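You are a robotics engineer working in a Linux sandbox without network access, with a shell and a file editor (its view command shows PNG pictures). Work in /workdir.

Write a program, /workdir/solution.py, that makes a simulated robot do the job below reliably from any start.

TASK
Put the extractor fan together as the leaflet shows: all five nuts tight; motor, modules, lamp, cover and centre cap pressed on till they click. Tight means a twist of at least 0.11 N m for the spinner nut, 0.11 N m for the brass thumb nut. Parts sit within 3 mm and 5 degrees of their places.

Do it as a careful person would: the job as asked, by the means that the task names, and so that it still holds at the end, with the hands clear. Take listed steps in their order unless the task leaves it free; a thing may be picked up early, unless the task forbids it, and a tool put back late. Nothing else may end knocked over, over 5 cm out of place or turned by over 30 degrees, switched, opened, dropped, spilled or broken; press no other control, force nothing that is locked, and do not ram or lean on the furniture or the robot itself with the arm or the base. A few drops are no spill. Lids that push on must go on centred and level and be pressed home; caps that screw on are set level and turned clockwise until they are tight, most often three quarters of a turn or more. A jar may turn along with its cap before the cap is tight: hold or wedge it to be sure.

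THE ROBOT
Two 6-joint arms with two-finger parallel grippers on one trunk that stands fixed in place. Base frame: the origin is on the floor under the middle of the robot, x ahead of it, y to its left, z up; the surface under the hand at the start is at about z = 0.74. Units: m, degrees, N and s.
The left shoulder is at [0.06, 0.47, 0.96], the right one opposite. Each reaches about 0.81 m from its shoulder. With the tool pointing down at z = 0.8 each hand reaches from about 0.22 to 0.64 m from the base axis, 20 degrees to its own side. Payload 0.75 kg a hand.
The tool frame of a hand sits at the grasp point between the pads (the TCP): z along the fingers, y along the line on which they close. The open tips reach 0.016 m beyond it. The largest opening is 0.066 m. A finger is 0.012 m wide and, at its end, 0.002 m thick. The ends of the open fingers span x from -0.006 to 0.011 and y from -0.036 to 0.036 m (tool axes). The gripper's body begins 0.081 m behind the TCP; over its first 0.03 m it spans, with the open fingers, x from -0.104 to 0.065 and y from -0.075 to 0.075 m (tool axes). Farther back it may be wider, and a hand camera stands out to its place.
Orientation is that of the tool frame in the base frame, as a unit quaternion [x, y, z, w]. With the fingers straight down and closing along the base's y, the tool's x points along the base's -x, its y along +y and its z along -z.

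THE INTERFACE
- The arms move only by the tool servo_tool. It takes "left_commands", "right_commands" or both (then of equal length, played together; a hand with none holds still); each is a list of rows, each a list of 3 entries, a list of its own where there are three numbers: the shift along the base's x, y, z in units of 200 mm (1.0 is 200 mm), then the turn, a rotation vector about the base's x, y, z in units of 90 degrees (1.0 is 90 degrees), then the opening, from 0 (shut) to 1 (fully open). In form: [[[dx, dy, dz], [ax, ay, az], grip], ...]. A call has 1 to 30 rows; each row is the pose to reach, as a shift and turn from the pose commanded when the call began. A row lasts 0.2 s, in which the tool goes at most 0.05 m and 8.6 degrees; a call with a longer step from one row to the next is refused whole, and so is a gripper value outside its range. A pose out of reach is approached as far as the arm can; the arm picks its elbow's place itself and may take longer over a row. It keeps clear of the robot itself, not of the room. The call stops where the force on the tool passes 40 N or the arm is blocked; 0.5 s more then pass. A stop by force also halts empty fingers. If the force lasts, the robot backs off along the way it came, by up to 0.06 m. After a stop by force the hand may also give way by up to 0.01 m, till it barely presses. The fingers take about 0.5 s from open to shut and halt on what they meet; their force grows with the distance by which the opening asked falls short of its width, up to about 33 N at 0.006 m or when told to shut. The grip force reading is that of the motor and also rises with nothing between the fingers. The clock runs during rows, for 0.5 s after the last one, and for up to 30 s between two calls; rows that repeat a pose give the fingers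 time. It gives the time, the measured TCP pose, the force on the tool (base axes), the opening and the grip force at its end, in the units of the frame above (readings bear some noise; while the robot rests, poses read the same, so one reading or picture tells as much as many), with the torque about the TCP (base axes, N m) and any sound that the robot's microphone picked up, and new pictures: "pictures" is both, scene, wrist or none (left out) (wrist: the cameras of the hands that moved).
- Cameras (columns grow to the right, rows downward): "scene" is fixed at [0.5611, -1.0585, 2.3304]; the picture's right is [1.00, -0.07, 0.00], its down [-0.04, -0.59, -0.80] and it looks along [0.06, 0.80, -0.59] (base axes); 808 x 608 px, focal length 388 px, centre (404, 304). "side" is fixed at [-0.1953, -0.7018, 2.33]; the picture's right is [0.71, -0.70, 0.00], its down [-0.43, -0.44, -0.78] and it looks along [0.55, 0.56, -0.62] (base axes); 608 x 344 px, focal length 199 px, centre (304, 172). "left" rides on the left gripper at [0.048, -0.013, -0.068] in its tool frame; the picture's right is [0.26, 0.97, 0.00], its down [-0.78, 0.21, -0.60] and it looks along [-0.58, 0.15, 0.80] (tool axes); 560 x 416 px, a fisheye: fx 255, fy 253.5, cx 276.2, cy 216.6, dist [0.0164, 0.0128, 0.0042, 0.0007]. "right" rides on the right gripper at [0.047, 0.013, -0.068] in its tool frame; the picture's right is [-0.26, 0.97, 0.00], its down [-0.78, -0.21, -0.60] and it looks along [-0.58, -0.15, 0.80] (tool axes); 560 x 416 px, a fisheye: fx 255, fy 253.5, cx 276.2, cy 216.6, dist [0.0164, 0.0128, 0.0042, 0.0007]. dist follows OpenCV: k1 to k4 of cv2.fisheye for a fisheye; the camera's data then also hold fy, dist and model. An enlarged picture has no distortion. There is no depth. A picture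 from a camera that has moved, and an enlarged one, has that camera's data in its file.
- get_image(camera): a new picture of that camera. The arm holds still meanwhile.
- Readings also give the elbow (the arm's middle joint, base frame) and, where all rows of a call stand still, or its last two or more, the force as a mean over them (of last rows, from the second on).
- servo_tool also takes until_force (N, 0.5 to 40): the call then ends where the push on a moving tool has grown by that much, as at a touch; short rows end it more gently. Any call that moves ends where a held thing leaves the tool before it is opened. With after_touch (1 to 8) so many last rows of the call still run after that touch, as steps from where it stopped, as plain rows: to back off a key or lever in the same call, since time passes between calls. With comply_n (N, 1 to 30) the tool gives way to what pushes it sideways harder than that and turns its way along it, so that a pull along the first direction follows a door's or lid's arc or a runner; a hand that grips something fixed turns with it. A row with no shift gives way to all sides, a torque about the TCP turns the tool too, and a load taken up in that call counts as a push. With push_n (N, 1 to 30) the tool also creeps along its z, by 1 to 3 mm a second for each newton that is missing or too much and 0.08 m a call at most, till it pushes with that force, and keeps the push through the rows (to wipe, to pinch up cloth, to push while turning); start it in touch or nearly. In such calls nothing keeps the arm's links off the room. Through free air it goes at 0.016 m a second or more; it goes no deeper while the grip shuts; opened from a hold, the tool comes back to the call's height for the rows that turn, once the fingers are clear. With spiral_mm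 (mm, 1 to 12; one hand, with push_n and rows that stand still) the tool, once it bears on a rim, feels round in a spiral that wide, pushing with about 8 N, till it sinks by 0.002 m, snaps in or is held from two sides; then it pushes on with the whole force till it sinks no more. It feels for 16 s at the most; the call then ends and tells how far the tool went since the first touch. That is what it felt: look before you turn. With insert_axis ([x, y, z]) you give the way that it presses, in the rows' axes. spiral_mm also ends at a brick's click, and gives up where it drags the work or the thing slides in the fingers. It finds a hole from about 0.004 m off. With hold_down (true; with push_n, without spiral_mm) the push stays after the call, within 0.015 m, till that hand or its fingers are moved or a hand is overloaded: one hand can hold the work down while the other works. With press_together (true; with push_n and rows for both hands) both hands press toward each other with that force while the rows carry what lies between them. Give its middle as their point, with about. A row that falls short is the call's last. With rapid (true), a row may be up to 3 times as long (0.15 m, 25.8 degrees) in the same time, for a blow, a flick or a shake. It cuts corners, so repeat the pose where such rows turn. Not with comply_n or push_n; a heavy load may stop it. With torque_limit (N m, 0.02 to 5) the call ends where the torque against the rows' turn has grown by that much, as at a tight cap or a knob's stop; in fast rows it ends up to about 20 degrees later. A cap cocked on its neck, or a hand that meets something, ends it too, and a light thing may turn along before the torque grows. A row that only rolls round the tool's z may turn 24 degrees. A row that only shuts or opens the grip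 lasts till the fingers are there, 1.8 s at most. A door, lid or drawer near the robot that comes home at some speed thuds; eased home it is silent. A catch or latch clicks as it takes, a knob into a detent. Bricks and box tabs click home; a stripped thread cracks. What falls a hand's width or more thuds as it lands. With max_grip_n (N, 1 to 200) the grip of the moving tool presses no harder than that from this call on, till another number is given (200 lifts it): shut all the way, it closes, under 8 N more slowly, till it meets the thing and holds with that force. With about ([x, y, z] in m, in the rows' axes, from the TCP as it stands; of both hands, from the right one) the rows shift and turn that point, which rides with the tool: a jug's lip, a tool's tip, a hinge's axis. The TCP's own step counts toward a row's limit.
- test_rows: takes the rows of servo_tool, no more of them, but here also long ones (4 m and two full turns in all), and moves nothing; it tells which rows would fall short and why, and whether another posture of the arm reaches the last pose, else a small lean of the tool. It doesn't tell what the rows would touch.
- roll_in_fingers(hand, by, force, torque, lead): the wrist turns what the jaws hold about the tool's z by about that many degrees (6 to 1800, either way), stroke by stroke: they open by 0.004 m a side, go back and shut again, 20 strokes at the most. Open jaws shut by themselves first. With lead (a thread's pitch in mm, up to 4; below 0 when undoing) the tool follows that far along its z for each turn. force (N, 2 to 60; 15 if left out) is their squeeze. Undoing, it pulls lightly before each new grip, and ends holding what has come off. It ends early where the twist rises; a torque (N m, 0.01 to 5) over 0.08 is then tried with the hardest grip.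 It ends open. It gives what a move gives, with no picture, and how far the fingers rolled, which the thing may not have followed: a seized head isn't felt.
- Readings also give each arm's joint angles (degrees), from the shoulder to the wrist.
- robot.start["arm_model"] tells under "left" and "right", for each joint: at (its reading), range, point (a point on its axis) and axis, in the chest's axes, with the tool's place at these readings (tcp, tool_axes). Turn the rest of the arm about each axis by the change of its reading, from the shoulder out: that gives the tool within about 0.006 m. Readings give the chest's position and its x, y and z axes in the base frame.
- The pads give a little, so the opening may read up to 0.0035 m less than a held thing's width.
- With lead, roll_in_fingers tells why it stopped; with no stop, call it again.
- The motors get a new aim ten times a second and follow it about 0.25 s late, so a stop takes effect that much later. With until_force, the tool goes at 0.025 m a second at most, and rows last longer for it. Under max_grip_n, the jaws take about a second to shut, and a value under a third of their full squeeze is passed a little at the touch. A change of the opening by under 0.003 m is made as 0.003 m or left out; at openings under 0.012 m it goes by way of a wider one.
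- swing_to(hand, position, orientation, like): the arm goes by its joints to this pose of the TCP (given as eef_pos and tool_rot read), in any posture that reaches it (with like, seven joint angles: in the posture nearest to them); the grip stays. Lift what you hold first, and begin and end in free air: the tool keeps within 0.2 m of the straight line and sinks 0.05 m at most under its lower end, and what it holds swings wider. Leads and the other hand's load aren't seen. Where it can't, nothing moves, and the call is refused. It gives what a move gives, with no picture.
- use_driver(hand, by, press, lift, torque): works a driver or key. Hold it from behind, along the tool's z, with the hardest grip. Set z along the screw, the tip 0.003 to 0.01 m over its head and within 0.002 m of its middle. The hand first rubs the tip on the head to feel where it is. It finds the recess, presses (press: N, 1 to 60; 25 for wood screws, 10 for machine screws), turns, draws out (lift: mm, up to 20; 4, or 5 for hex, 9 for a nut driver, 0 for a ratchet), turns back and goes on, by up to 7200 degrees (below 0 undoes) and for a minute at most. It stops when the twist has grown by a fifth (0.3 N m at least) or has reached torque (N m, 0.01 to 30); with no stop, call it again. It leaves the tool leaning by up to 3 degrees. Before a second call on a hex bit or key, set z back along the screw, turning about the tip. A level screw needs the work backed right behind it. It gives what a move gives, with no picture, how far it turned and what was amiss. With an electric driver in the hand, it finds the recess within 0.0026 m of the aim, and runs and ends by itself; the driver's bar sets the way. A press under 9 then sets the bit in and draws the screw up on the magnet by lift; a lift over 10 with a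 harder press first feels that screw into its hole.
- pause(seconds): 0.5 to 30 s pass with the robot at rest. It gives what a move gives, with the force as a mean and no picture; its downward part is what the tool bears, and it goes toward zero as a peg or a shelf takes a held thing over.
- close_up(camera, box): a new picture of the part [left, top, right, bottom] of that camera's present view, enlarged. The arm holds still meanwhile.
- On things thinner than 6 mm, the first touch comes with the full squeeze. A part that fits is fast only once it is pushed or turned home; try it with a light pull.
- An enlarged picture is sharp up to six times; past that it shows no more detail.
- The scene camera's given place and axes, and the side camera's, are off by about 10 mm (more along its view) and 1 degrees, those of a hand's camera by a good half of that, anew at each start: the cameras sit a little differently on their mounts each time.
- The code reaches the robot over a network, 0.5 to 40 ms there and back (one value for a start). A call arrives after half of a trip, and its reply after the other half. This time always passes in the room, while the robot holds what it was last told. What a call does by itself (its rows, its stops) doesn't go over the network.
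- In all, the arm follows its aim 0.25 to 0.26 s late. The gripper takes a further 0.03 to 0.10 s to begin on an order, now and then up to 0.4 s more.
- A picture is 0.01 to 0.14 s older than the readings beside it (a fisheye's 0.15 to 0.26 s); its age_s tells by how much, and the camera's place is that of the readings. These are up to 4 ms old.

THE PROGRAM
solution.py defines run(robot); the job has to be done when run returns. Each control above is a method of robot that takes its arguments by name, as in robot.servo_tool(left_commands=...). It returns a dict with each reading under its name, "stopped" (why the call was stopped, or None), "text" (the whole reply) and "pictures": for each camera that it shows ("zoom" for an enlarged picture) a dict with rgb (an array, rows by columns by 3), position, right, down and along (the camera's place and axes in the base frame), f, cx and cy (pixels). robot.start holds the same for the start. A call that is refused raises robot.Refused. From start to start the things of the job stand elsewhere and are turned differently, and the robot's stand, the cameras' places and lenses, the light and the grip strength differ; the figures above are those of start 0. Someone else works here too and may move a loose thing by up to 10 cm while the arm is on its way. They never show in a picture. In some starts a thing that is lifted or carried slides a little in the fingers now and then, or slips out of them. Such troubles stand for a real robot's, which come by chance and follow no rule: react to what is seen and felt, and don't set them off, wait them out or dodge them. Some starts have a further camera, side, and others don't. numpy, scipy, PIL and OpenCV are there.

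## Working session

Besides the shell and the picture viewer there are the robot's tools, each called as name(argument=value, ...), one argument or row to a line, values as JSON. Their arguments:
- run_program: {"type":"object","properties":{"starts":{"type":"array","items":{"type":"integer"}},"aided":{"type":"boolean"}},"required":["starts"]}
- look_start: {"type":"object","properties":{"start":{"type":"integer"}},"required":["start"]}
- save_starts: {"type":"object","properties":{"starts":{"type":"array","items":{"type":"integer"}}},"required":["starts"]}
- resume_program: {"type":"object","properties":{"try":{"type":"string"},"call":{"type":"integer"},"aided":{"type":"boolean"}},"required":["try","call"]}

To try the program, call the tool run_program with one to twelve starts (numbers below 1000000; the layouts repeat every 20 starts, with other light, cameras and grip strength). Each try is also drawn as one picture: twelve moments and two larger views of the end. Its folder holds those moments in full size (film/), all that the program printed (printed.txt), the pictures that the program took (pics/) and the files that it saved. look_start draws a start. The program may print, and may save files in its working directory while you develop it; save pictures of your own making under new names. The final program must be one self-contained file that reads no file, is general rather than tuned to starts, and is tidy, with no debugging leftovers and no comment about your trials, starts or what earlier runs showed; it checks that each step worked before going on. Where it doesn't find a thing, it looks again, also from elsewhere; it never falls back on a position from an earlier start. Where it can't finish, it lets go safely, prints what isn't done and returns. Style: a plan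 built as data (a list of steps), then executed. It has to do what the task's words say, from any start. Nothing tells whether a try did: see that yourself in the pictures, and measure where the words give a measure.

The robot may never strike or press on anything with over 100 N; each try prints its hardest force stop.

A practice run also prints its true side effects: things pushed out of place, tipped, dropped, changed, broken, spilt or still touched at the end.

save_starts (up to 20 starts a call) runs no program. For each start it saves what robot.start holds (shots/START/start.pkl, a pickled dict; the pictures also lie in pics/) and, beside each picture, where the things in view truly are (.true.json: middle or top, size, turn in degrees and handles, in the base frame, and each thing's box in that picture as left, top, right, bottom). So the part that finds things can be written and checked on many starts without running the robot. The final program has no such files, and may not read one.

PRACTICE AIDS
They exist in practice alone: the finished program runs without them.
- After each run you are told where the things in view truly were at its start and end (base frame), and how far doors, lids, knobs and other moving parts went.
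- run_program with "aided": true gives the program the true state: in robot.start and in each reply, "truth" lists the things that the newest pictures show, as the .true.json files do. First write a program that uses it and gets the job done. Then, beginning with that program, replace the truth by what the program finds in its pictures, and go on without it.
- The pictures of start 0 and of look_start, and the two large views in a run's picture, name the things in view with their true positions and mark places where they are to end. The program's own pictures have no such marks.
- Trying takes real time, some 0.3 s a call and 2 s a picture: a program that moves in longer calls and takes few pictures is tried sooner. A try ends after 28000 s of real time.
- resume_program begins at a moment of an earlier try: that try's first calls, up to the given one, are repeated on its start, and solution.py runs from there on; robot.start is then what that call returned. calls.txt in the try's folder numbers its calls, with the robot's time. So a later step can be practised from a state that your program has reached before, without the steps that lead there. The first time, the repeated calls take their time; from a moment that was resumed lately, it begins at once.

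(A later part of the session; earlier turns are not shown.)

```bash
cd /workdir; cat src/s9_* src/s2_parts.py src/s7_*; cat dev/h.py
```

```text
# --------------------------------------------------------------------------------------- plan

FITTINGS = [
    ("press the motor in", Fitting(MOTOR, move(DUCT_X, 0, 6), 13.7, 5.0, clicks=True)),
    ("put the impeller on", Fitting(IMPELLER, move(DUCT_X, 0, 37), 32, 2.2)),
    ("tighten the spinner nut", Fitting(SPINNER, move(DUCT_X, 0, 61), 8, 7.0, thread=Thread(1.0, 5.4, 0.18))),
    ("press the lamp in", Fitting(LAMP, move(SOCKET_X, -58, PLATE_TOP), 7.3, 4.5, clicks=True)),
    ("press the humidity sensor in", Fitting(SENSOR, move(SOCKET_X, -8, PLATE_TOP), 7.7, 4.9, clicks=True)),
    ("press the timer in", Fitting(TIMER, move(SOCKET_X, 42, PLATE_TOP), 7.7, 5.4, clicks=True)),
    ("press the cover on", Fitting(COVER, move(SOCKET_X, 20, PLATE_TOP), 7.7, 2.7, clicks=True, hover=38)),
    ("put the grille on", Fitting(GRILLE, move(DUCT_X, 0, 64.5), 13, 2.2)),
    *((f"tighten thumb nut {number}", Fitting(NUT, move(x, y, 69), 10, 6.0, thread=Thread(0.8, 4.4, 0.2)))
      for number, (x, y) in enumerate(STUDS, 1)),
    ("press the centre cap on", Fitting(CAP, move(DUCT_X, 0, 82.6), 5.4, 2.8, clicks=True)),
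]

PLAN = [
    ("calibrate the left arm", Fitter.calibrate, (0,)),
    ("find the leaflet", Fitter.find_leaflet, ()),
    ("find the left board", Fitter.find_board, (0,)),
    ("calibrate the right arm", Fitter.calibrate, (1,)),
    ("find the right board", Fitter.find_board, (1,)),
    ("find the parts", Fitter.find_parts, ()),
    ("bring the housing within reach", Fitter.bring_housing, ()),
    *((name, Fitter.fit_part, (fitting,)) for name, fitting in FITTINGS),
]


def carry_out(fitter, plan):
    """Does the steps in their order, a step that fails once more, and stops at one that fails again."""
    for index, (name, action, arguments) in enumerate(plan):
        for _ in range(2):
            try:
                action(fitter, *arguments)
                print(f"done: {name}")
                break
            except Trouble as trouble:
                print(f"{name}: {trouble}")
        else:
            print("not done: " + "; ".join(name for name, _, _ in plan[index:]))
            break
    try:
        fitter.clear_hands()
    except Trouble as trouble:
        print(f"the hands are not clear: {trouble}")


def run(robot):
    carry_out(Fitter(robot, [fitting for _, fitting in FITTINGS]), PLAN)
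# A paint is a list of boxes in (log red/green, log blue/green, log brightness), less those of the grey mats.
BLUE = (((-1.0, 0.05, -3), (-0.18, 0.5, 2)),)
GREEN = (((-1.2, -0.9, -3), (-0.15, -0.15, 2)),)
RED = (((0.7, -0.45, -3), (3.0, 0.3, 2)),)
ORANGE = (((0.24, -1.5, -3), (0.9, -0.42, 2)),)
BRASS = (((0.04, -1.5, -3), (0.42, -0.39, 2)),)
SHINING_BRASS = BRASS + (((-0.02, -0.4, 0.42), (0.16, 0.02, 2)),)
BLACK = (((-0.1, -0.2, -3), (0.22, 0.1, -0.28)),)
SHINING_BLACK = (((-0.1, -0.2, -3), (0.22, 0.1, -0.12)), ((0.025, -0.1, -0.12), (0.14, 0.05, 0.12)))
WHITE = (((-0.01, -0.13, 0.17), (0.13, 0.04, 2)),)
GREY = WHITE + (((0.025, -0.1, -0.8), (0.11, 0.04, 2)),)

UPRIGHT, LYING, UPSIDE_DOWN = 0.0, np.pi / 2, np.pi


@dataclass(eq=False)
class Kind:
    """One sort of part. Its frame has z up and the origin under its middle when it is the right way up."""
    name: str
    shape: Shape
    symmetry: int       # how many headings look alike; 0 for a round part
    widths: tuple       # across x and across y, where the fingers may hold it
    tips: float         # height of the fingertips on it
    waist: float        # height of the middle of the sides that the fingers may hold
    rests: tuple        # the leans at which it can come to rest
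    coats: tuple        # paint, between which heights, and the share of it that has to show
    mark: tuple = None  # a ring that only one end has: radius, height, and how far off the radius may be

    def __post_init__(self):
        skin = self.shape.skin
        self.height = skin[:, 2].max()
        self.radius = length(skin[:, :2]).max()
        self.core = np.ptp(skin[:, :2], axis=0).min() / 2
        self.hull = skin[np.unique(np.round(skin / max(3, self.radius / 8)), axis=0, return_index=True)[1]]
        self.spins = turn("z", around(self.symmetry or 24))
        self.patches = [skin[(skin[:, 2] >= low) & (skin[:, 2] <= high)] for _, low, high, _ in self.coats]
        self.patches = [points[::len(points) // 300 + 1] for points in self.patches]

    def middle(self, pose):
        return (pose @ move(z=self.waist))[..., :3, 3]

    def flipped(self, pose):
        return pose @ move(z=2 * self.waist) @ turn("x", np.pi)


ANY_WAY = (UPRIGHT, LYING, UPSIDE_DOWN)
BRASS_COATS = ((BRASS, -1, 15, 0.1), (SHINING_BRASS, -1, 15, 0.75))
MOTOR = Kind("motor", turned_shape([(20, 1.5), (20, 16), (20, 24), (20, 28.5), (18.5, 30), (6, 30), (6, 31), (3, 31),
                                    (3, 62), (2, 63)]),
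             0, (40, 40), 15, 16, (UPRIGHT, LYING), ((GREY + ORANGE, 1, 31, 0.7),))
IMPELLER = Kind("impeller", impeller_shape(), 5, (34, 34), 14.5, 12, (UPRIGHT,), ((BLUE, -1, 25, 0.7),))
SPINNER = Kind("spinner nut", spinner_shape(), 0, (24, 24), 3.5, 6, ANY_WAY,
               ((BLACK, -1, 19, 0.1), (SHINING_BLACK, -1, 19, 0.75)), (4, 0, 1.5))
LAMP = Kind("lamp", turned_shape([(7, 0.3), (7, 12), (7, 22), (5, 24)]),
            0, (14, 14), 11, 12, (UPRIGHT, LYING), ((RED, 13, 25, 0.7),))
SENSOR = Kind("humidity sensor", module_shape(21.8), 4, (22, 22), 13, 14, ANY_WAY, ((ORANGE, -1, 26, 0.75),), (5, 29.6, 0.9))
TIMER = Kind("timer", module_shape(33.8), 2, (22, 34), 13, 14, ANY_WAY, ((GREEN, -1, 26, 0.75),), (5, 29.6, 0.9))
COVER = Kind("terminal cover", cover_shape(), 2, (42, None), 20, 18, (UPRIGHT,), ((GREY, -1, 36, 0.7),))
GRILLE = Kind("grille", grille_shape(), 4, (42, 42), 9, 12, (UPRIGHT,), ((WHITE, 2, 24, 0.35),))
NUT = Kind("thumb nut", turned_shape([(9.45, 0), (10, 0.55), (10, 11.45), (9.45, 12)], 2.95, [(2.95, 12), (4, 0)]),
           0, (20, 20), 4, 6, ANY_WAY, BRASS_COATS, (4, 0, 0.45))
CAP = Kind("centre cap", turned_shape([(15.7, 0), (15.7, 5.4), (21, 5.6), (21, 12), (19, 14)]),
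           0, (42, 42), 7, 9, ANY_WAY, BRASS_COATS)


# ------------------------------------------------------------------------------------- grasps

PAD = move(z=FINGERTIP - 3)
STANDOFF = 38.0
GAP_TO_TAKE, GAP_TO_LET_GO = 14.0, 9.0


@dataclass
class Grasps:
    """Ways to hold a kind of part: tool poses in its frame, with what tells them apart."""
    poses: np.ndarray
    widths: np.ndarray
    pitches: np.ndarray     # of the tool, off the part's axis
    lifts: np.ndarray       # how much less deep than usual the part sits between the fingers


@lru_cache(maxsize=None)
def grasps_of(kind):
    """Holds on the sides at several pitches and, for a part that may lie, holds on its two ends."""
    if kind in (SENSOR, TIMER, COVER):
        sides = [(90 * DEG + k * np.pi / 2, kind.widths[k % 2]) for k in range(4) if kind.widths[k % 2]]
    else:
        sides = [(angle, kind.widths[0]) for angle in around(20)]
    pitches = [10, 20, 28] + [36, 44, 52, 70, 90, 110] * (LYING in kind.rests) + [128, 136, 144, 170] * (UPSIDE_DOWN in kind.rests)
    rows = lattice(np.arange(len(sides)), np.r_[0, pitches, np.negative(pitches)] * DEG, [0, 2, 4], [0])
    if LYING in kind.rests and kind.height < 40:
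        rows = np.r_[rows, lattice(np.arange(len(sides)), [LYING], [0], [-90 * DEG, 90 * DEG])]
    side, pitch, lift, roll = rows.T
    azimuth, width = np.array(sides)[side.astype(int)].T
    height = np.where(np.abs(pitch) < 30 * DEG, kind.tips + 3, np.where(roll, kind.height / 2, kind.waist))
    pad = inverse(PAD @ move(np.where(pitch == 0, 1.0, 2.5), 0, lift))
    poses = move(z=height) @ turn("z", azimuth) @ turn("y", pitch) @ turn("z", roll) @ DOWN @ pad
    return Grasps(poses, np.where(roll, kind.height, width), pitch, lift)


def hand_costs(arm, poses, openings, terrain, least=0.3):
    """How awkward it is to put the open hand at each pose; infinite where it cannot go or would touch something."""
    costs = np.where(lean(DOWN @ poses) < 58 * DEG, strain(arm.solve(poses)), np.inf)
    for way_in in (poses @ move(z=-STANDOFF), move(z=60) @ poses):
        costs += 0.3 * strain(arm.solve(way_in))
    openings = np.minimum(np.broadcast_to(openings, costs.shape), WIDEST)
    for opening in np.unique(openings):
        some = np.flatnonzero(np.isfinite(costs) & (openings == opening))
        for batch in np.array_split(some, len(some) // 400 + 1):
            fingers, body = hand_points(round(opening))
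            tight, loose = terrain.gap(poses[batch], fingers), terrain.gap(poses[batch], body, True)
            costs[batch] += np.where((tight < least) | (loose < 3), np.inf, np.clip(1 - loose / 20, 0, 1))
            costs[batch] += np.clip(-terrain.gap(poses[batch], fingers, True) / 10, 0, 0.6)
    return costs


def reach_costs(arm, points):
    """How awkward it is to work at points with the fingers straight down."""
    offset = points - arm.shoulder[:3, 3]
    poses = move(*np.moveaxis(points, -1, 0)) @ turn("z", np.arctan2(offset[..., 1], offset[..., 0])) @ DOWN @ inverse(PAD)
    far = 0.3 * np.square(np.clip(length(offset[..., :2]) / 100 - 4.8, 0, None))
    return strain(arm.solve(poses)) + 0.3 * strain(arm.solve(move(z=65) @ poses)) + far


# ------------------------------------------------------------------------------ fine movement

def miss(arm, goal, tip):
    """Shift and turn, in the base's axes, that a point of the hand lacks from where a tool pose would put it."""
    now, wanted = arm.tool() @ tip, goal @ tip
    return np.r_[wanted[:3, 3] - now[:3, 3], to_vector(wanted @ inverse(now))[3:]]


def glide(arm, goal, step=12.0):
    """Moves the hand along a straight line."""
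    arm.follow(arm.straight(arm.tool(), goal, step), rest=1)


def settle(arm, goal, tip, sideways, above):
    """Lowers a point of the hand to within the given distances beside and above its place; tells if that worked."""
    for _ in range(9):
        error = miss(arm, goal, tip)
        if length(error[:2]) < sideways and error[2] > -above:
            return True
        if error[2] > 0.5:
            return False
        error[2] = min(0.55 * (error[2] + 0.4 * above), -0.3)
        arm.nudge(error, tip)
    return False


def centre(arm, goal, sideways):
    """Takes out small misses of the fingertips from a tool pose."""
    for _ in range(5):
        error = miss(arm, goal, PAD)
        if error[2] > 2:
            glide(arm, move(z=2) @ goal)
        elif length(error[:2]) > sideways or error[2] < -1.2:
            arm.nudge(np.r_[0.8 * error[:2], min(0.55 * error[2], 0), 0.5 * error[3:5], 0], PAD)
        else:
            return


def descend(arm, goal, tip, force, step):
    """Lowers a point of the hand along the vertical through its place, until the force is met or it is 4 mm past it."""
    for _ in range(25):
        error = miss(arm, goal, tip)
        if arm.push() > force or error[2] > 4:
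            return
        drift = error[:2] * np.clip(1 - 0.5 / max(length(error[:2]), 1e-3), 0, 1)
        arm.nudge(np.r_[0.6 * drift, -np.clip(-error[2] / 2, 2.0, step), 0.4 * error[3:]], tip)


def approach(arm, goal, width):
    """Goes from a short way off to a tool pose, with the fingers open around something of that width."""
    arm.grip = min(width + GAP_TO_TAKE, WIDEST)
    waypoints = [arm.tool(), goal @ move(z=-26), goal @ move(z=-7)]
    arm.follow(np.concatenate([arm.straight(start, end, 10.0) for start, end in zip(waypoints, waypoints[1:])]), rest=1)
    settle(arm, goal, PAD, 1.2, 1.2)


def grab(arm, goal, width):
    approach(arm, goal, width)
    arm.set_grip(0, rest=3)
    if not grips(arm, width):
        let_go(arm, width)
        raise Trouble(f"the {arm.name} hand missed its hold")


def grips(arm, width):
    return -4.5 < arm.width() - width < 2.5


def let_go(arm, width):
    """Opens the fingers a little with the hand at rest, and draws them back."""
    arm.load = None
    opening = max(width, arm.width()) + GAP_TO_LET_GO
    if arm.push() > 15:
        arm.relax()
    arm.grip = min(opening, WIDEST)
    arm.relax()
    glide(arm, arm.tool() @ move(z=-45))




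# ---- dev harness
import pickle, time, sys, io, traceback
np.set_printoptions(precision=1, suppress=True, linewidth=220)
RESUME=globals().get('RESUME')
G=dict(link=None,t0=time.time(),ov=0)
LOG=open('log.txt','w',buffering=1); _print=print
def log(*a): _print('%4d %4.0f'%(G['link'].count,G['link'].readings['clock']) if G['link'] and hasattr(G['link'],'count') else '',*a,file=LOG)
def print(*a):
    log('##',*a)
    if not str(a[0]).startswith('done'):
        _print(*a); G['tr']=G.get('tr',0)+1
        if G['tr']>GL.get('PATIENCE',5): raise Abort
class Abort(Exception): pass
def overlay(view,items,tag):
    im=view.rgb.copy()
    for shape,pose in items:
        for p in view.edges(shape,pose)[1]: cv2.circle(im,tuple(int(c) for c in np.rint(p*16)),14,(255,0,255),-1,cv2.LINE_AA,4)
    cv2.imwrite('ov_%04d_%s.jpg'%(G['link'].count,tag),im[...,::-1])
def wrap(owner,name,after=None,before=None):
    f=getattr(owner,name) if not isinstance(owner,dict) else owner[name]
    def g(*a,**k):
        c=before(*a,**k) if before else None
        r=f(*a,**k)
        if after: after(r,c,*a,**k)
        return r
    if isinstance(owner,dict): owner[name]=g
    else: setattr(owner,name,g)
def pv(p): return '%s L%.0f h%.0f'%(p[:3,3],lean(p)/DEG,heading(p)/DEG)
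def _call(r,c,s,name,**k):
    s.count=getattr(s,'count',0)+1; G['link']=s
    if r.get('heard') or r.get('stopped'): log('   >',name,r.get('heard') or '',r.get('stopped') or '')
    if 'spiral_mm' in k: log('   spiral',[l for l in r['text'].split('\n') if not l.startswith(('left_','right_','chest','clock','left joints','right joints','stops so'))])
wrap(Link,'call',_call)
def _look(v,c,arm,*a):
    G['view']=v; pickle.dump(dict(f=v.focal,cx=v.centre[0]+.5,cy=v.centre[1]+.5,pose=v.pose,tool=arm.tool(),width=round(arm.width()),neutral=v.neutral,png=cv2.imencode('.png',v.rgb)[1]),open('v_%04d.pkl'%G['link'].count,'wb'))
wrap(Arm,'look',_look)
GL=globals()
def _rh(m,c,view,shape,pose,*a):
    d=to_vector(inverse(pose)@m.pose); log('  housing %.2f'%m.score,d[:3],d[3:]/DEG); G['hm']=(shape,m.pose)
wrap(GL,'refind_housing',_rh)
wrap(GL,'search_housing',lambda m,c,*a:log('  search housing %.2f'%m.score,pv(m.pose)))
wrap(GL,'search_flat',lambda m,c,*a:log('  flat %.2f'%m.score,pv(m.pose)))
wrap(GL,'sight_fingers',lambda m,c,*a:log('  fingers',m and '%.2f'%m.score))
wrap(GL,'calibrate',lambda r,c,arm,f,h,*a:len(h)>5 and log('  cal',pv(r[0]),r[1]))
wrap(GL,'examine',lambda m,c,*a:G.update(ex=m))
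wrap(GL,'rate',lambda m,c,*a:G.setdefault('rates',[]).append(m))
def _assign(sc,c,s,*a): log('  scores',' '.join('%s %.2f'%(p.kind.name[:5],v) for p,v in sc.items()))
wrap(Bench,'_assign',_assign)
def _fp(r,c,s):
    for p in c: log('  part',p.kind.name,'LOST' if p.lost else pv(p.pose))
wrap(Bench,'find_parts',_fp,lambda s:[p for p in s.parts if p.lost])
def _ml(r,c,s,arm,p):
    m=G['ex']; o=[x.score for x in G['rates'] if x.pose[:3,2]@m.pose[:3,2]<.5]
    log('  loose',p.kind.name,'%.2f (other way %.2f)'%(m.score,max(o,default=0)),pv(m.pose),'moved',p.kind.middle(m.pose)-p.kind.middle(c)); overlay(G['view'],[(p.kind.shape,m.pose)],'loose')
wrap(Bench,'measure_loose',_ml,lambda s,arm,p:(G.update(rates=[]),p.pose)[1])
def _mh(r,c,s,arm):
    p,h=arm.load; v=G['view']; d=to_vector(h@inverse(c)); v.screens.pop(); m=fit([v],p.kind.shape,arm.tool()@h,.3)
    log('  held %.2f'%m.score,h[:3,3],'L%.1f'%(lean(DOWN@h)/DEG),'slid',p.kind.middle(h)-p.kind.middle(c),d[3:]/DEG,'w %.1f'%arm.width()); overlay(v,[(p.kind.shape,arm.tool()@h),G['hm']],'held')
wrap(Bench,'measure_held',_mh,lambda s,arm:arm.load[1])
def _ms(r,c,s,arm,p,reach):
    if not G['rates']: return log('  seated: no housing')
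    m=max(G['rates'],key=lambda m:m.score); log('  seated %.2f'%m.score,pv(inverse(s.housing@p.seat)@m.pose)); overlay(G['view'],[(p.kind.shape,m.pose)],'seated')
wrap(Bench,'measure_seated',_ms,lambda *a:G.update(rates=[]))
wrap(Fitter,'_plan_hold',lambda h,c,s,p,f,n:log('  hold NONE') if h is None else log('  hold',h.arm.name,'pitch %.0f lean %.0f'%(lean(DOWN@inverse(p.pose)@h.tool)/DEG,lean(DOWN@h.tool)/DEG),'w',h.width,'relay '+pv(h.relay) if h.relay is not None else '','%.1fs'%(time.time()-c)),lambda *a:time.time())
wrap(Bench,'doubt',lambda r,c,s,p:log('  DOUBT',p.kind.name,pv(p.pose)))
wrap(Fitter,'_drag',lambda r,c,s,arm,hold,w,way:log('  dragged',arm.name,pv(way[0]),'->',pv(way[-1]),'got',pv(s.housing),'hold',hold[:3,3],'pitch %.0f'%(lean(DOWN@hold)/DEG)))
wrap(GL,'grab',lambda r,c,arm,goal,w:log('  grab miss',miss(arm,goal,PAD)[:3],'w %.1f'%arm.width()))
wrap(GL,'settle',lambda r,c,arm,goal,tip,*a:log('   settle',r,miss(arm,goal,tip)[:3],'F',arm.push(),'n',G['link'].count-c),lambda *a:G['link'].count)
wrap(GL,'descend',lambda r,c,arm,goal,tip,f,s:log('   descend',miss(arm,goal,tip)[:3],'F %.1f/%.1f'%(arm.push(),f),'n',G['link'].count-c),lambda *a:G['link'].count)
wrap(Fitter,'_insert',lambda r,c,s,arm,f,seat:log('  inserted',pv(inverse(s.housing@seat)@arm.tool()@arm.load[1])))
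wrap(Fitter,'_press',lambda r,c,s,arm:log('  press',r,'F',arm.push(),'moved',arm.tool()[:3,3]-c),lambda s,arm:arm.tool()[:3,3])
def _roll(r,c,arm,angle,step=None,torque=None):
    if torque: f=G['fitting']; log('   roll',r,'%.0f'%(arm.joints()[5]/DEG),(inverse(G['fitter'].housing@f.seat)@arm.tool()@move(z=FINGERTIP+f.kind.tips))[:3,3],'F',arm.push(),'M',arm.reading('moment')[2],'w %.1f'%arm.width())
wrap(Fitter,'_twist',lambda r,c,arm,*a:_roll(r,c,arm,*a)); Fitter._twist=staticmethod(Fitter._twist)
wrap(GL,'centre',lambda r,c,arm,goal,t:G['link'].count>c[0] and log('   centre',c[1],'->',miss(arm,goal,PAD)[:3],'n',G['link'].count-c[0]),lambda arm,goal,t:(G['link'].count,miss(arm,goal,PAD)[:3]))
NAMED={id(v):k for k,v in GL.items() if isinstance(v,(Kind,Shape))}; NAMED.update({id(f):i for i,(n,f) in enumerate(FITTINGS)})
class Pk(pickle.Pickler):
    def persistent_id(s,o): return NAMED.get(id(o)) if isinstance(o,(Kind,Shape,Fitting)) else None
class Up(pickle.Unpickler):
    def persistent_load(s,i): return FITTINGS[i][1] if isinstance(i,int) else GL[i]
def state_of(f):
    idx=f.parts.index
    return dict(f={k:v for k,v in f.__dict__.items() if k not in('link','arms','parts')},parts=[p.__dict__ for p in f.parts],arms=[{**a.__dict__,'link':None,'load':a.load and (idx(a.load[0]),a.load[1])} for a in f.arms],link={k:v for k,v in f.link.__dict__.items() if k!='robot'}|{'readings':{k:v for k,v in f.link.readings.items() if k!='pictures'}})
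def restore(path,robot):
    D=Up(open(path,'rb')).load(); f=Fitter.__new__(Fitter); f.__dict__.update(D['f']); f.link=Link.__new__(Link); f.link.__dict__.update(D['link']); f.link.robot=robot; f.parts=[Part(**p) for p in D['parts']]; f.arms=[]
    for d in D['arms']:
        a=Arm.__new__(Arm); a.__dict__.update(d); a.link=f.link; a.load=a.load and (f.parts[a.load[0]],a.load[1]); f.arms.append(a)
    G['link']=f.link; G['fitter']=f; return f
def stepper(i,name,action):
    def go(f,*a):
        G['fitter']=f; G['fitting']=a[0] if a else None
        if G.get('step')!=i: Pk(open('state%d.pkl'%i,'wb')).dump(state_of(f))
        G['step']=i; log('== %d %s (real %.0f s, cpu %.0f)'%(i,name,time.time()-G['t0'],time.process_time())); getattr(f,action.__name__)(*a)
    return go
PLAN=[(n,stepper(i,n,a),x) for i,(n,a,x) in enumerate(PLAN)]
def run(robot):
    try:
        if RESUME: carry_out(restore('/workdir/runs/%s/state%d.pkl'%RESUME[:2],robot),PLAN[RESUME[1]:RESUME[2]])
        else: carry_out(Fitter(robot,[f for _,f in FITTINGS]),PLAN[:GL.get('LAST')])
    except Abort: log('ABORT'); _print('ABORT')
    except Exception: log(traceback.format_exc()); raise
    log('END real %.0f'%(time.time()-G['t0'])); _print('END',G['link'].readings['clock'])
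def _det(r,c,s,name,**k):
    if 'out of reach' in r.get('text',''): log('   TEXT',[l for l in r['text'].split('\n') if 'reach' in l or 'joint' in l])
    if GL.get('DETAIL') and G.get('fitting') and getattr(G['fitting'],'thread',None):
        f=G['fitting']
        for arm in G['fitter'].arms:
            P=inverse(G['fitter'].housing@f.seat); T=move(z=FINGERTIP+f.kind.tips); p=(P@arm.tool()@T)[:3,3]
            if length(p)<40: log('      .',name[:5],p,'aim',(P@arm.tool(arm.aim-arm.sag)@T)[:3,3],'L%.1f'%(lean(DOWN@arm.tool())/DEG),'roll %.0f'%(arm.joints()[5]/DEG),'w %.1f'%arm.width(),'F',np.array(arm.reading('wrist_force')),'M %.2f'%arm.reading('moment')[2],'sag',arm.sag/DEG)
wrap(Link,'call',_det)
```

```bash
cd /workdir; cat src/s3_* src/s4_*
```

```text
# ------------------------------------------------------------------------------------ vision

class View:
    """An enlarged picture of a hand camera, with the camera's pose and what blocks its sight."""

    def __init__(self, picture, pose, screens, neutral):
        self.focal = float(picture["f"])
        self.centre = np.array([picture["cx"], picture["cy"]]) - 0.5
        self.rgb = np.ascontiguousarray(picture["rgb"][..., :3])
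        self.size = np.array(self.rgb.shape[1::-1])
        self.pose = pose
        self.screens = screens
        self.neutral = neutral
        self._develop(self.rgb)

    def _develop(self, rgb):
        self.lab = cv2.GaussianBlur(cv2.cvtColor(rgb.astype(np.float32) / 255, cv2.COLOR_RGB2Lab), (0, 0), 0.9)
        self._fields, self._paints = {}, {}

    def without_print(self):
        """The same view with small dark marks wiped out."""
        view = copy(self)
        view._develop(cv2.medianBlur(cv2.morphologyEx(self.rgb, cv2.MORPH_CLOSE, np.ones((9, 9))), 9))
        return view

    def pixels(self, points):
        """Pixels of points given in the camera's frame."""
        return self.centre + self.focal * points[..., :2] / np.maximum(points[..., 2:], 1.0)

    def project(self, points):
        return self.pixels(apply(inverse(self.pose), points))

    def shows(self, points):
        """Which points lie in the picture and behind none of its screens."""
        pixels = self.project(points)
        seen = ((pixels > 3) & (pixels < self.size - 4)).all(1)
        for shape, pose in self.screens:
            local = inverse(pose)
            seen[seen] = ~shape.hides(apply(local, points[seen]), (local @ self.pose)[:3, 3], slack=-0.5)
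        return seen

    def edges(self, shape, pose, screened=True):
        """The edge points of a shape that can be seen: in its own frame, as pixels, and their normals."""
        relative = inverse(self.pose) @ pose
        eye = inverse(relative)[:3, 3]
        outline = shape.outline(eye)
        outline = outline[~shape.hides(outline[:, :3], eye)]
        if screened:
            outline = outline[self.shows(apply(pose, outline[:, :3]))]
        pixels = self.pixels(apply(relative, outline[:, :3]))
        along = unit(self.pixels(apply(relative, outline[:, :3] + 0.05 * outline[:, 3:])) - pixels)
        return outline[:, :3], pixels, along[:, ::-1] * [-1, 1]

    def seek(self, pixels, normals, reach):
        """Distance along each normal to the likeliest edge in the picture, and its strength from 0 to 1."""
        step = max(0.5, reach / 16)
        offsets = np.arange(-np.ceil(reach / step) - 2, np.ceil(reach / step) + 3) * step
        profile = 0
        for aside in (-2, -1, 0, 1, 2):
            at = (pixels + aside * normals[:, ::-1] * [1, -1])[:, None] + offsets[:, None] * normals[:, None]
            profile += cv2.remap(self.lab, at.astype(np.float32), None, cv2.INTER_LINEAR, borderMode=cv2.BORDER_REPLICATE)
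        slope = length(profile[:, 2:] - profile[:, :-2]) / 5
        before, middle, after = slope[:, :-2], slope[:, 1:-1], slope[:, 2:]
        strength = ((middle >= before) & (middle > after) & (middle > 0.5)) * (middle / (middle + 2)) ** 2
        best = (np.arange(len(pixels)), (strength * np.exp(-1.4 * (offsets[2:-2] / reach) ** 2)).argmax(1))
        peak = (before - after)[best] / np.minimum(2 * (before + after - 2 * middle)[best], -1e-6)
        return offsets[2:-2][best[1]] + step * np.clip(peak, -0.5, 0.5), strength[best]

    def field(self, level):
        """Edge directions as doubled-angle vectors, on a grid 2 ** level times coarser and with an empty rim."""
        if level not in self._fields:
            lab = self.lab
            for _ in range(level):
                lab = cv2.pyrDown(lab)
            gx, gy = cv2.Sobel(lab, cv2.CV_32F, 1, 0) / 8, cv2.Sobel(lab, cv2.CV_32F, 0, 1) / 8
            field = np.dstack([(gx * gx - gy * gy).sum(2), 2 * (gx * gy).sum(2)])
            field = cv2.GaussianBlur(field / (length(field)[..., None] + 4), (0, 0), 1.0)
            field[[0, -1]] = field[:, [0, -1]] = 0
            self._fields[level] = field
        return self._fields[level]

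    def tones(self):
        """The picture in the terms that paints are given in."""
        red, green, blue = np.moveaxis(np.log(cv2.GaussianBlur(self.rgb.astype(np.float32), (0, 0), 1.0) + 6), -1, 0)
        return np.dstack([red - green, blue - green, (red + green + blue) / 3]) - np.float32(self.neutral)

    def sample(self, image, points):
        columns, rows = np.clip(np.rint(self.project(points)).astype(int), 0, self.size - 1).T
        return image[rows, columns]

    def painted(self, paint, points):
        """Which points fall on a pixel of a paint."""
        if paint not in self._paints:
            tones = self.tones()
            self._paints[paint] = np.any([cv2.inRange(tones, low, high) for low, high in paint], axis=0)
        return self.sample(self._paints[paint], points)

    def scale(self, point):
        """Pixels per mm at a point."""
        return self.focal / max((inverse(self.pose) @ np.r_[point, 1])[2], 20.0)


@dataclass
class Match:
    """A fitted pose, the share of its edges that the pictures show, and how sharply they fix it."""
    pose: np.ndarray
    score: float
    information: np.ndarray


def sweep(view, shape, poses, offsets, step, keep, samples=90, peaks=1, screened=False):
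    """The best few of all poses, each shifted by all offsets (step apart), by a rough comparison of edges."""
    level = int(np.clip(round(np.log2(step * view.scale(poses[0][:3, 3]) / 1.7)), 0, 4))
    field = view.field(level)
    height, width = field.shape[:2]
    field = field.reshape(-1, 2)
    to_camera = inverse(view.pose)
    shifts = (offsets @ to_camera[:3, :3].T).astype(np.float32)
    focal, (cx, cy) = np.float32(view.focal / 2 ** level), (view.centre / 2 ** level + 0.5).astype(np.float32)
    found = []
    for pose in poses:
        points, _, normals = view.edges(shape, pose, screened)
        if len(points) < 6:
            continue
        some = spread(0, len(points) - 1, max(1, len(points) / samples)).astype(int)
        x, y, z = apply(to_camera @ pose, points[some]).astype(np.float32).T[:, None] + shifts.T[..., None]
        zoom = focal / np.maximum(z, 20)
        cells = np.clip(y * zoom + cy, 0, height - 1).astype(np.int32) * width
        cells += np.clip(x * zoom + cx, 0, width - 1).astype(np.int32)
        nx, ny = normals[some].T
        wanted = np.c_[nx * nx - ny * ny, 2 * nx * ny].astype(np.float32).ravel()
        scores = field.take(cells, 0).reshape(len(shifts), -1) @ wanted / len(some)
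        for _ in range(peaks):
            best = offsets[scores.argmax()]
            found.append((scores.max(), move(*best) @ pose))
            scores[length(offsets - best) < 2.3 * step] = -1
    return [pose for _, pose in sorted(found, key=lambda entry: -entry[0])[:keep]] or [poses[0]]


def fit(views, shape, pose, reach, prior=None):
    """Pulls a shape onto the edges within reach (mm).

    A prior is a pose and six spreads, which hold in its own frame or in a frame that is given third.
    """
    damping = np.diag([0.02] * 3 + [10.0] * 3)
    widest = max(view.scale(pose[:3, 3]) for view in views) * reach
    ranges = [widest * 0.7 ** k for k in range(20) if widest * 0.7 ** k > 2.5] + [2.5, 2.0]
    for pixels_off in ranges:
        rows = []
        for view in views:
            points, pixels, normals = view.edges(shape, pose)
            if len(points) < 6:
                continue
            offset, strength = view.seek(pixels, normals, pixels_off)
            relative = inverse(view.pose) @ pose
            depth = apply(relative, points)[:, 2:]
            slope = np.c_[view.focal * normals, -((pixels - view.centre) * normals).sum(1)] / depth @ relative[:3, :3]
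            rows.append(np.c_[slope, np.cross(points, slope), offset, strength])
        if not rows:
            return Match(pose, 0.0, damping)
        rows = np.concatenate(rows)
        jacobian, offset, strength = rows[:, :6], rows[:, 6], rows[:, 7]
        stiffness, pull = np.zeros((6, 6)), np.zeros(6)
        if prior is not None:
            frame = inverse(prior[2]) @ prior[0] if len(prior) > 2 else np.eye(4)
            lever = np.cross(frame[:3, 3], frame[:3, :3].T).T
            scaled = np.block([[frame[:3, :3], lever], [np.zeros((3, 3)), frame[:3, :3]]]) / np.array(prior[1])[:, None]
            stiffness = scaled.T @ scaled
            pull = stiffness @ to_vector(inverse(pose) @ prior[0])
        change = np.zeros(6)
        for _ in range(4):
            weight = strength / (1 + ((offset - jacobian @ change) / (0.28 * pixels_off)) ** 2)
            information = jacobian.T @ (jacobian * weight[:, None])
            change = np.linalg.solve(information + stiffness + damping, jacobian.T @ (weight * offset) + pull)
        pose = pose @ from_vector(change)
    agreement = np.sqrt(strength) * np.exp(-0.5 * (offset - jacobian @ change) ** 2)
    return Match(pose, agreement.sum() / max(len(agreement), 30), information)


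def best_fit(views, shape, poses, reach, prior=None):
    return max((fit(views, shape, pose, reach, prior) for pose in poses), key=lambda match: match.score)


def jiggle(views, shape, match, distance, enough, prior=None):
    """Shakes a poor match out of a fit to the wrong edges."""
    for offset in np.r_[np.eye(3), -np.eye(3)] * distance:
        if match.score < enough:
            match = max(match, fit(views, shape, move(*offset) @ match.pose, distance, prior), key=lambda m: m.score)
    return match


def disc(radius, step, heights=(0.0,)):
    """Offsets that fill a level circle."""
    side = np.arange(-(radius // step), radius // step + 1) * step
    offsets = lattice(side, side, heights)
    return offsets[length(offsets[:, :2]) <= radius + 1e-6]


# -------------------------------------------------------------------------------------- arms

UPPER_ARM, ELBOW_SET, FOREARM, HAND = 300.0, 60.0, 300.0, 199.8
JOINT_LOW = np.array([-120, -80, 30, -150, 16, -168]) * DEG
JOINT_HIGH = np.array([120, 66, 160, 150, 121, 168]) * DEG
WIDEST = 66.0


def forward(joints):
    """Pose of the tool in the shoulder's frame."""
    waist, shoulder, elbow, forearm, wrist, roll = np.moveaxis(joints, -1, 0)
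    return (turn("z", waist) @ turn("y", shoulder) @ move(ELBOW_SET, 0, UPPER_ARM) @ turn("y", elbow)
            @ move(z=FOREARM) @ turn("z", forearm) @ turn("y", wrist) @ turn("z", roll) @ move(z=HAND))


def backward(pose):
    """Joint angles for a tool pose in the shoulder's frame; out of reach gives a straight elbow."""
    x, y, z = np.moveaxis(pose[..., :3, 3] - HAND * pose[..., :3, 2], -1, 0)
    upper, skew = np.hypot(UPPER_ARM, ELBOW_SET), np.arctan2(ELBOW_SET, UPPER_ARM)
    bend = np.arccos(np.clip((x * x + y * y + z * z - upper ** 2 - FOREARM ** 2) / (2 * upper * FOREARM), -1, 1))
    slant = np.arctan2(np.hypot(x, y), z) - np.arctan2(FOREARM * np.sin(bend), upper + FOREARM * np.cos(bend))
    waist = np.arctan2(y, x)
    hand = turn("y", -slant - bend) @ turn("z", -waist) @ pose
    return np.stack([waist, slant - skew, bend + skew, np.arctan2(hand[..., 1, 2], hand[..., 0, 2]),
                     lean(hand), np.arctan2(hand[..., 2, 1], -hand[..., 2, 0])], -1)


def strain(joints):
    """How awkward a posture is: 0 well inside the joints' ranges, infinite outside them."""
    room = np.minimum(joints - JOINT_LOW, JOINT_HIGH - joints) / DEG
    return np.where(room.min(-1) < 0, np.inf, np.square(np.clip(1 - room / 20, 0, 1)).sum(-1))


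class Arm:
    """One arm with its gripper and camera; all poses are true ones, as far as they are calibrated."""

    SAG = np.array([0, -1.2, -0.45, 0, 0, 0]) * DEG
    PLAY = np.array([0.1, 0.85, 0.45, 0.08, 0.08, 0.08]) * DEG
    SOFTNESS = np.array([6, 1, 1.15, 3, 6, 0])

    def __init__(self, link, name):
        self.link, self.name = link, name
        self.side = 1 if name == "left" else -1
        start = link.readings
        self.shoulder = move(*1000 * np.add(start["arm_model"][name]["point"][1], start["chest position"]))
        picture = start["pictures"][name]
        self.lens = np.array([picture["f"], picture["cx"], picture["cy"]])
        self.frame = np.array(picture["rgb"].shape[1::-1])
        camera = move(*1000 * np.array(picture["position"]))
        axes = np.array([picture["right"], picture["down"], picture["along"]]).T
        camera[:3, :3] = Rotation.from_matrix(axes).as_matrix()
        self.given_mount = inverse(self.read_pose()) @ camera
        self.errors = np.zeros(18)      # joint offsets, error of the shoulder's pose, error of the camera's mount
        self.sag = self.SAG.copy()      # command minus angle of each joint, in the middle of its play
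        self.trend = np.zeros(6)        # the way that each joint moved last
        self.aim = self.joints() + self.sag
        self.neutral = np.zeros(3)      # the mats' colour in this camera
        self.grip = WIDEST
        self.load = None                # the part in the fingers and its pose in the tool frame

    def reading(self, name):
        return self.link.readings[f"{self.name}_{name}"]

    def read_pose(self):
        pose = move(*1000 * np.array(self.reading("eef_pos")))
        pose[:3, :3] = Rotation.from_quat(self.reading("tool_rot")).as_matrix()
        return pose

    def joints(self):
        return backward(inverse(self.shoulder) @ self.read_pose())

    def width(self):
        return 1000 * self.reading("grip_width")

    def push(self):
        """The upward force on the tool, with the joints' friction in it."""
        return self.reading("wrist_force")[2]

    def touch_force(self):
        """The reading that will tell of a touch from below, judged while the hand is still free."""
        return np.clip(self.push(), 3.5, 8.0) + 6.0

    def tool(self, joints=None, errors=None):
        joints = self.joints() if joints is None else joints
        errors = self.errors if errors is None else errors
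        return self.shoulder @ from_vector(errors[6:12]) @ forward(joints + errors[:6])

    def mount(self, errors=None):
        return self.given_mount @ from_vector((self.errors if errors is None else errors)[12:])

    def solve(self, poses):
        return backward(inverse(self.shoulder @ from_vector(self.errors[6:12])) @ poses) - self.errors[:6]

    def straight(self, start, end, step):
        """Joint angles along a straight line of the tool, without its start."""
        twist = to_vector(inverse(start) @ end)
        shares = np.linspace(0, 1, int(max(length(twist[:3]) / step, length(twist[3:]) / (4 * DEG))) + 2)[1:]
        return self.solve(start @ from_vector(shares[:, None] * twist))

    def follow(self, path, rest=2):
        """Drives through joint angles, leading each joint by its sag and its play."""
        aims = []
        for joints, change in zip(path, np.diff(np.r_[[self.joints()], path], axis=0)):
            self.trend = np.where(np.abs(change) > 0.03 * DEG, np.sign(change), self.trend)
            aims.append(joints + self.sag + self.trend * self.PLAY)
        self._send(aims, rest)
        self.sag = np.clip(self.aim - self.joints() - self.trend * self.PLAY, self.SAG - 1.2 * DEG, self.SAG + 1.2 * DEG)

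    def nudge(self, wanted, tip):
        """A small shift and turn of a point of the hand, which reverses neither shoulder nor elbow for their wide play."""
        joints = self.joints()
        here, moved = self.tool(joints) @ tip, self.tool(joints + 1e-5 * np.eye(6)) @ tip
        slope = np.c_[moved[:, :3, 3] - here[:3, 3], to_vector(moved @ inverse(here))[:, 3:]].T / 1e-5
        weight = 1 / np.array([0.1, 0.1, 0.3, 1.5 * DEG, 1.5 * DEG, 0.5 * DEG])
        change = lsq_linear(np.r_[slope * weight[:, None], np.eye(6) / (2 * DEG)], np.r_[wanted * weight, np.zeros(6)],
                            ([-1, 0, 0, -1, -1, -1], 1), method="bvls").x
        trend = np.where(np.abs(change) > 0.03 * DEG, np.sign(change), self.trend)
        play, self.trend = (trend - self.trend) * self.PLAY * [1, 0.5, 0.5, 1, 1, 1], trend
        self._send([self.aim + change + play], 1)

    def _yielding(self):
        """How the joints give way when the hand is pushed up by 1 mm; as a lead it pushes with no sideways part."""
        joints = self.joints()
        levers = (self.tool(joints + 1e-5 * np.eye(6)) - self.tool(joints))[:, 2, 3] / 1e-5
        return self.SOFTNESS * levers / (self.SOFTNESS @ np.square(levers))

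    def bear_down(self, depth):
        """Pushes harder on what the hand rests on, by lowering its command."""
        self._send([self.aim - depth * self._yielding()], 1)

    def relax(self, push=0.0):
        """Commands the angles that the joints have, with no lead for their play, so that only a push is left."""
        self.trend = np.zeros(6)
        self._send([self.joints() + self.sag - push * self._yielding()], 1)

    def roll(self, angle, step=None, torque=None):
        """Turns the last joint to an angle, or until a torque is met."""
        rolls = spread(self.aim[5], angle, step)[1:] if step else [angle]
        self._send([np.r_[self.aim[:5], roll] for roll in rolls], 0, **({"torque_limit": torque} if torque else {}))

    def feel_round(self, force, radius):
        """Pushes down and feels round in a spiral for the way in."""
        row = [[0, 0, 0], [0, 0, 0], self.grip / WIDEST]
        self.link.call("servo_tool", **{f"{self.name}_commands": [row] * 3}, push_n=force, spiral_mm=radius,
                       insert_axis=[0, 0, -1])
        self.reset_aim()

    def reset_aim(self):
        """Commands the pose that holds the arm where it is, so that the commanded pose is known again."""
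        self.aim, self.trend = self.joints() + self.sag, np.zeros(6)
        pose = self.shoulder @ forward(self.aim)
        self.link.call("swing_to", hand=self.name, position=(pose[:3, 3] / 1000).tolist(),
                       orientation=Rotation.from_matrix(pose[:3, :3]).as_quat().tolist(), like=self.reading("joint angles"))

    def _send(self, aims, rest, **options):
        steps = []
        for start, end in zip([self.aim] + aims, aims):
            ends = forward(np.array([start, end]))
            twist = to_vector(inverse(ends[0]) @ ends[1])
            only_roll = np.allclose(start[:5], end[:5], rtol=0, atol=1e-9)
            count = int(abs(end[5] - start[5]) / (22 * DEG) if only_roll
                        else max(length(twist[:3]) / 44, length(twist[3:]) / (7.6 * DEG))) + 1
            steps += list(np.linspace(start, end, count + 1)[1:])
        steps += steps[-1:] * rest
        for batch in np.array_split(steps, int(np.ceil(len(steps) / 30))):
            origin, poses = forward(self.aim), forward(batch)
            shifts = (poses[:, :3, 3] - origin[:3, 3]) / 200
            turns = to_vector(poses @ inverse(origin))[:, 3:] / (90 * DEG)
            rows = [[a.tolist(), b.tolist(), self.grip / WIDEST] for a, b in zip(shifts, turns)]
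            reply = self.link.call("servo_tool", **{f"{self.name}_commands": rows}, **options)
            self.aim = batch[-1]
            if reply["stopped"] or "out of reach" in reply["text"]:
                self.reset_aim()
                raise Trouble(f"the {self.name} hand stopped: {reply['stopped'] or 'out of reach'}")

    def set_grip(self, width, rest=2):
        self.grip = float(np.clip(width, 0, WIDEST))
        self._send([self.aim], rest)

    def look(self, point, radius):
        """A view that takes in a ball around a point."""
        tool = self.tool()
        camera = tool @ self.mount()
        x, y, z = (inverse(camera) @ np.r_[point, 1])[:3]
        focal, centre = self.lens[0], self.lens[1:]
        middle = centre + unit([x, y]) * focal * np.arctan2(np.hypot(x, y), z)
        half = np.clip(focal * np.arctan2(radius, length([x, y, z])), 36, 170)
        middle = np.clip(middle, half, self.frame - half)
        reply = self.link.call("close_up", camera=self.name, box=np.r_[middle - half, middle + half].tolist())
        return View(reply["pictures"]["zoom"], camera, [(fingers_shape(round(self.width())), tool)], self.neutral)


class Link:
    """The calls to the robot, with its latest readings."""

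    def __init__(self, robot):
        self.robot = robot
        self.readings = dict(robot.start)
        self.clicks = 0

    def call(self, name, **arguments):
        try:
            reply = getattr(self.robot, name)(**arguments)
        except self.robot.Refused as refusal:
            raise Trouble(f"{name} was refused: {refusal}") from refusal
        self.readings.update({key: value for key, value in reply.items() if key != "pictures"})
        self.clicks += any(sound in str(reply.get("heard")) for sound in ("snap", "click"))
        return reply
```

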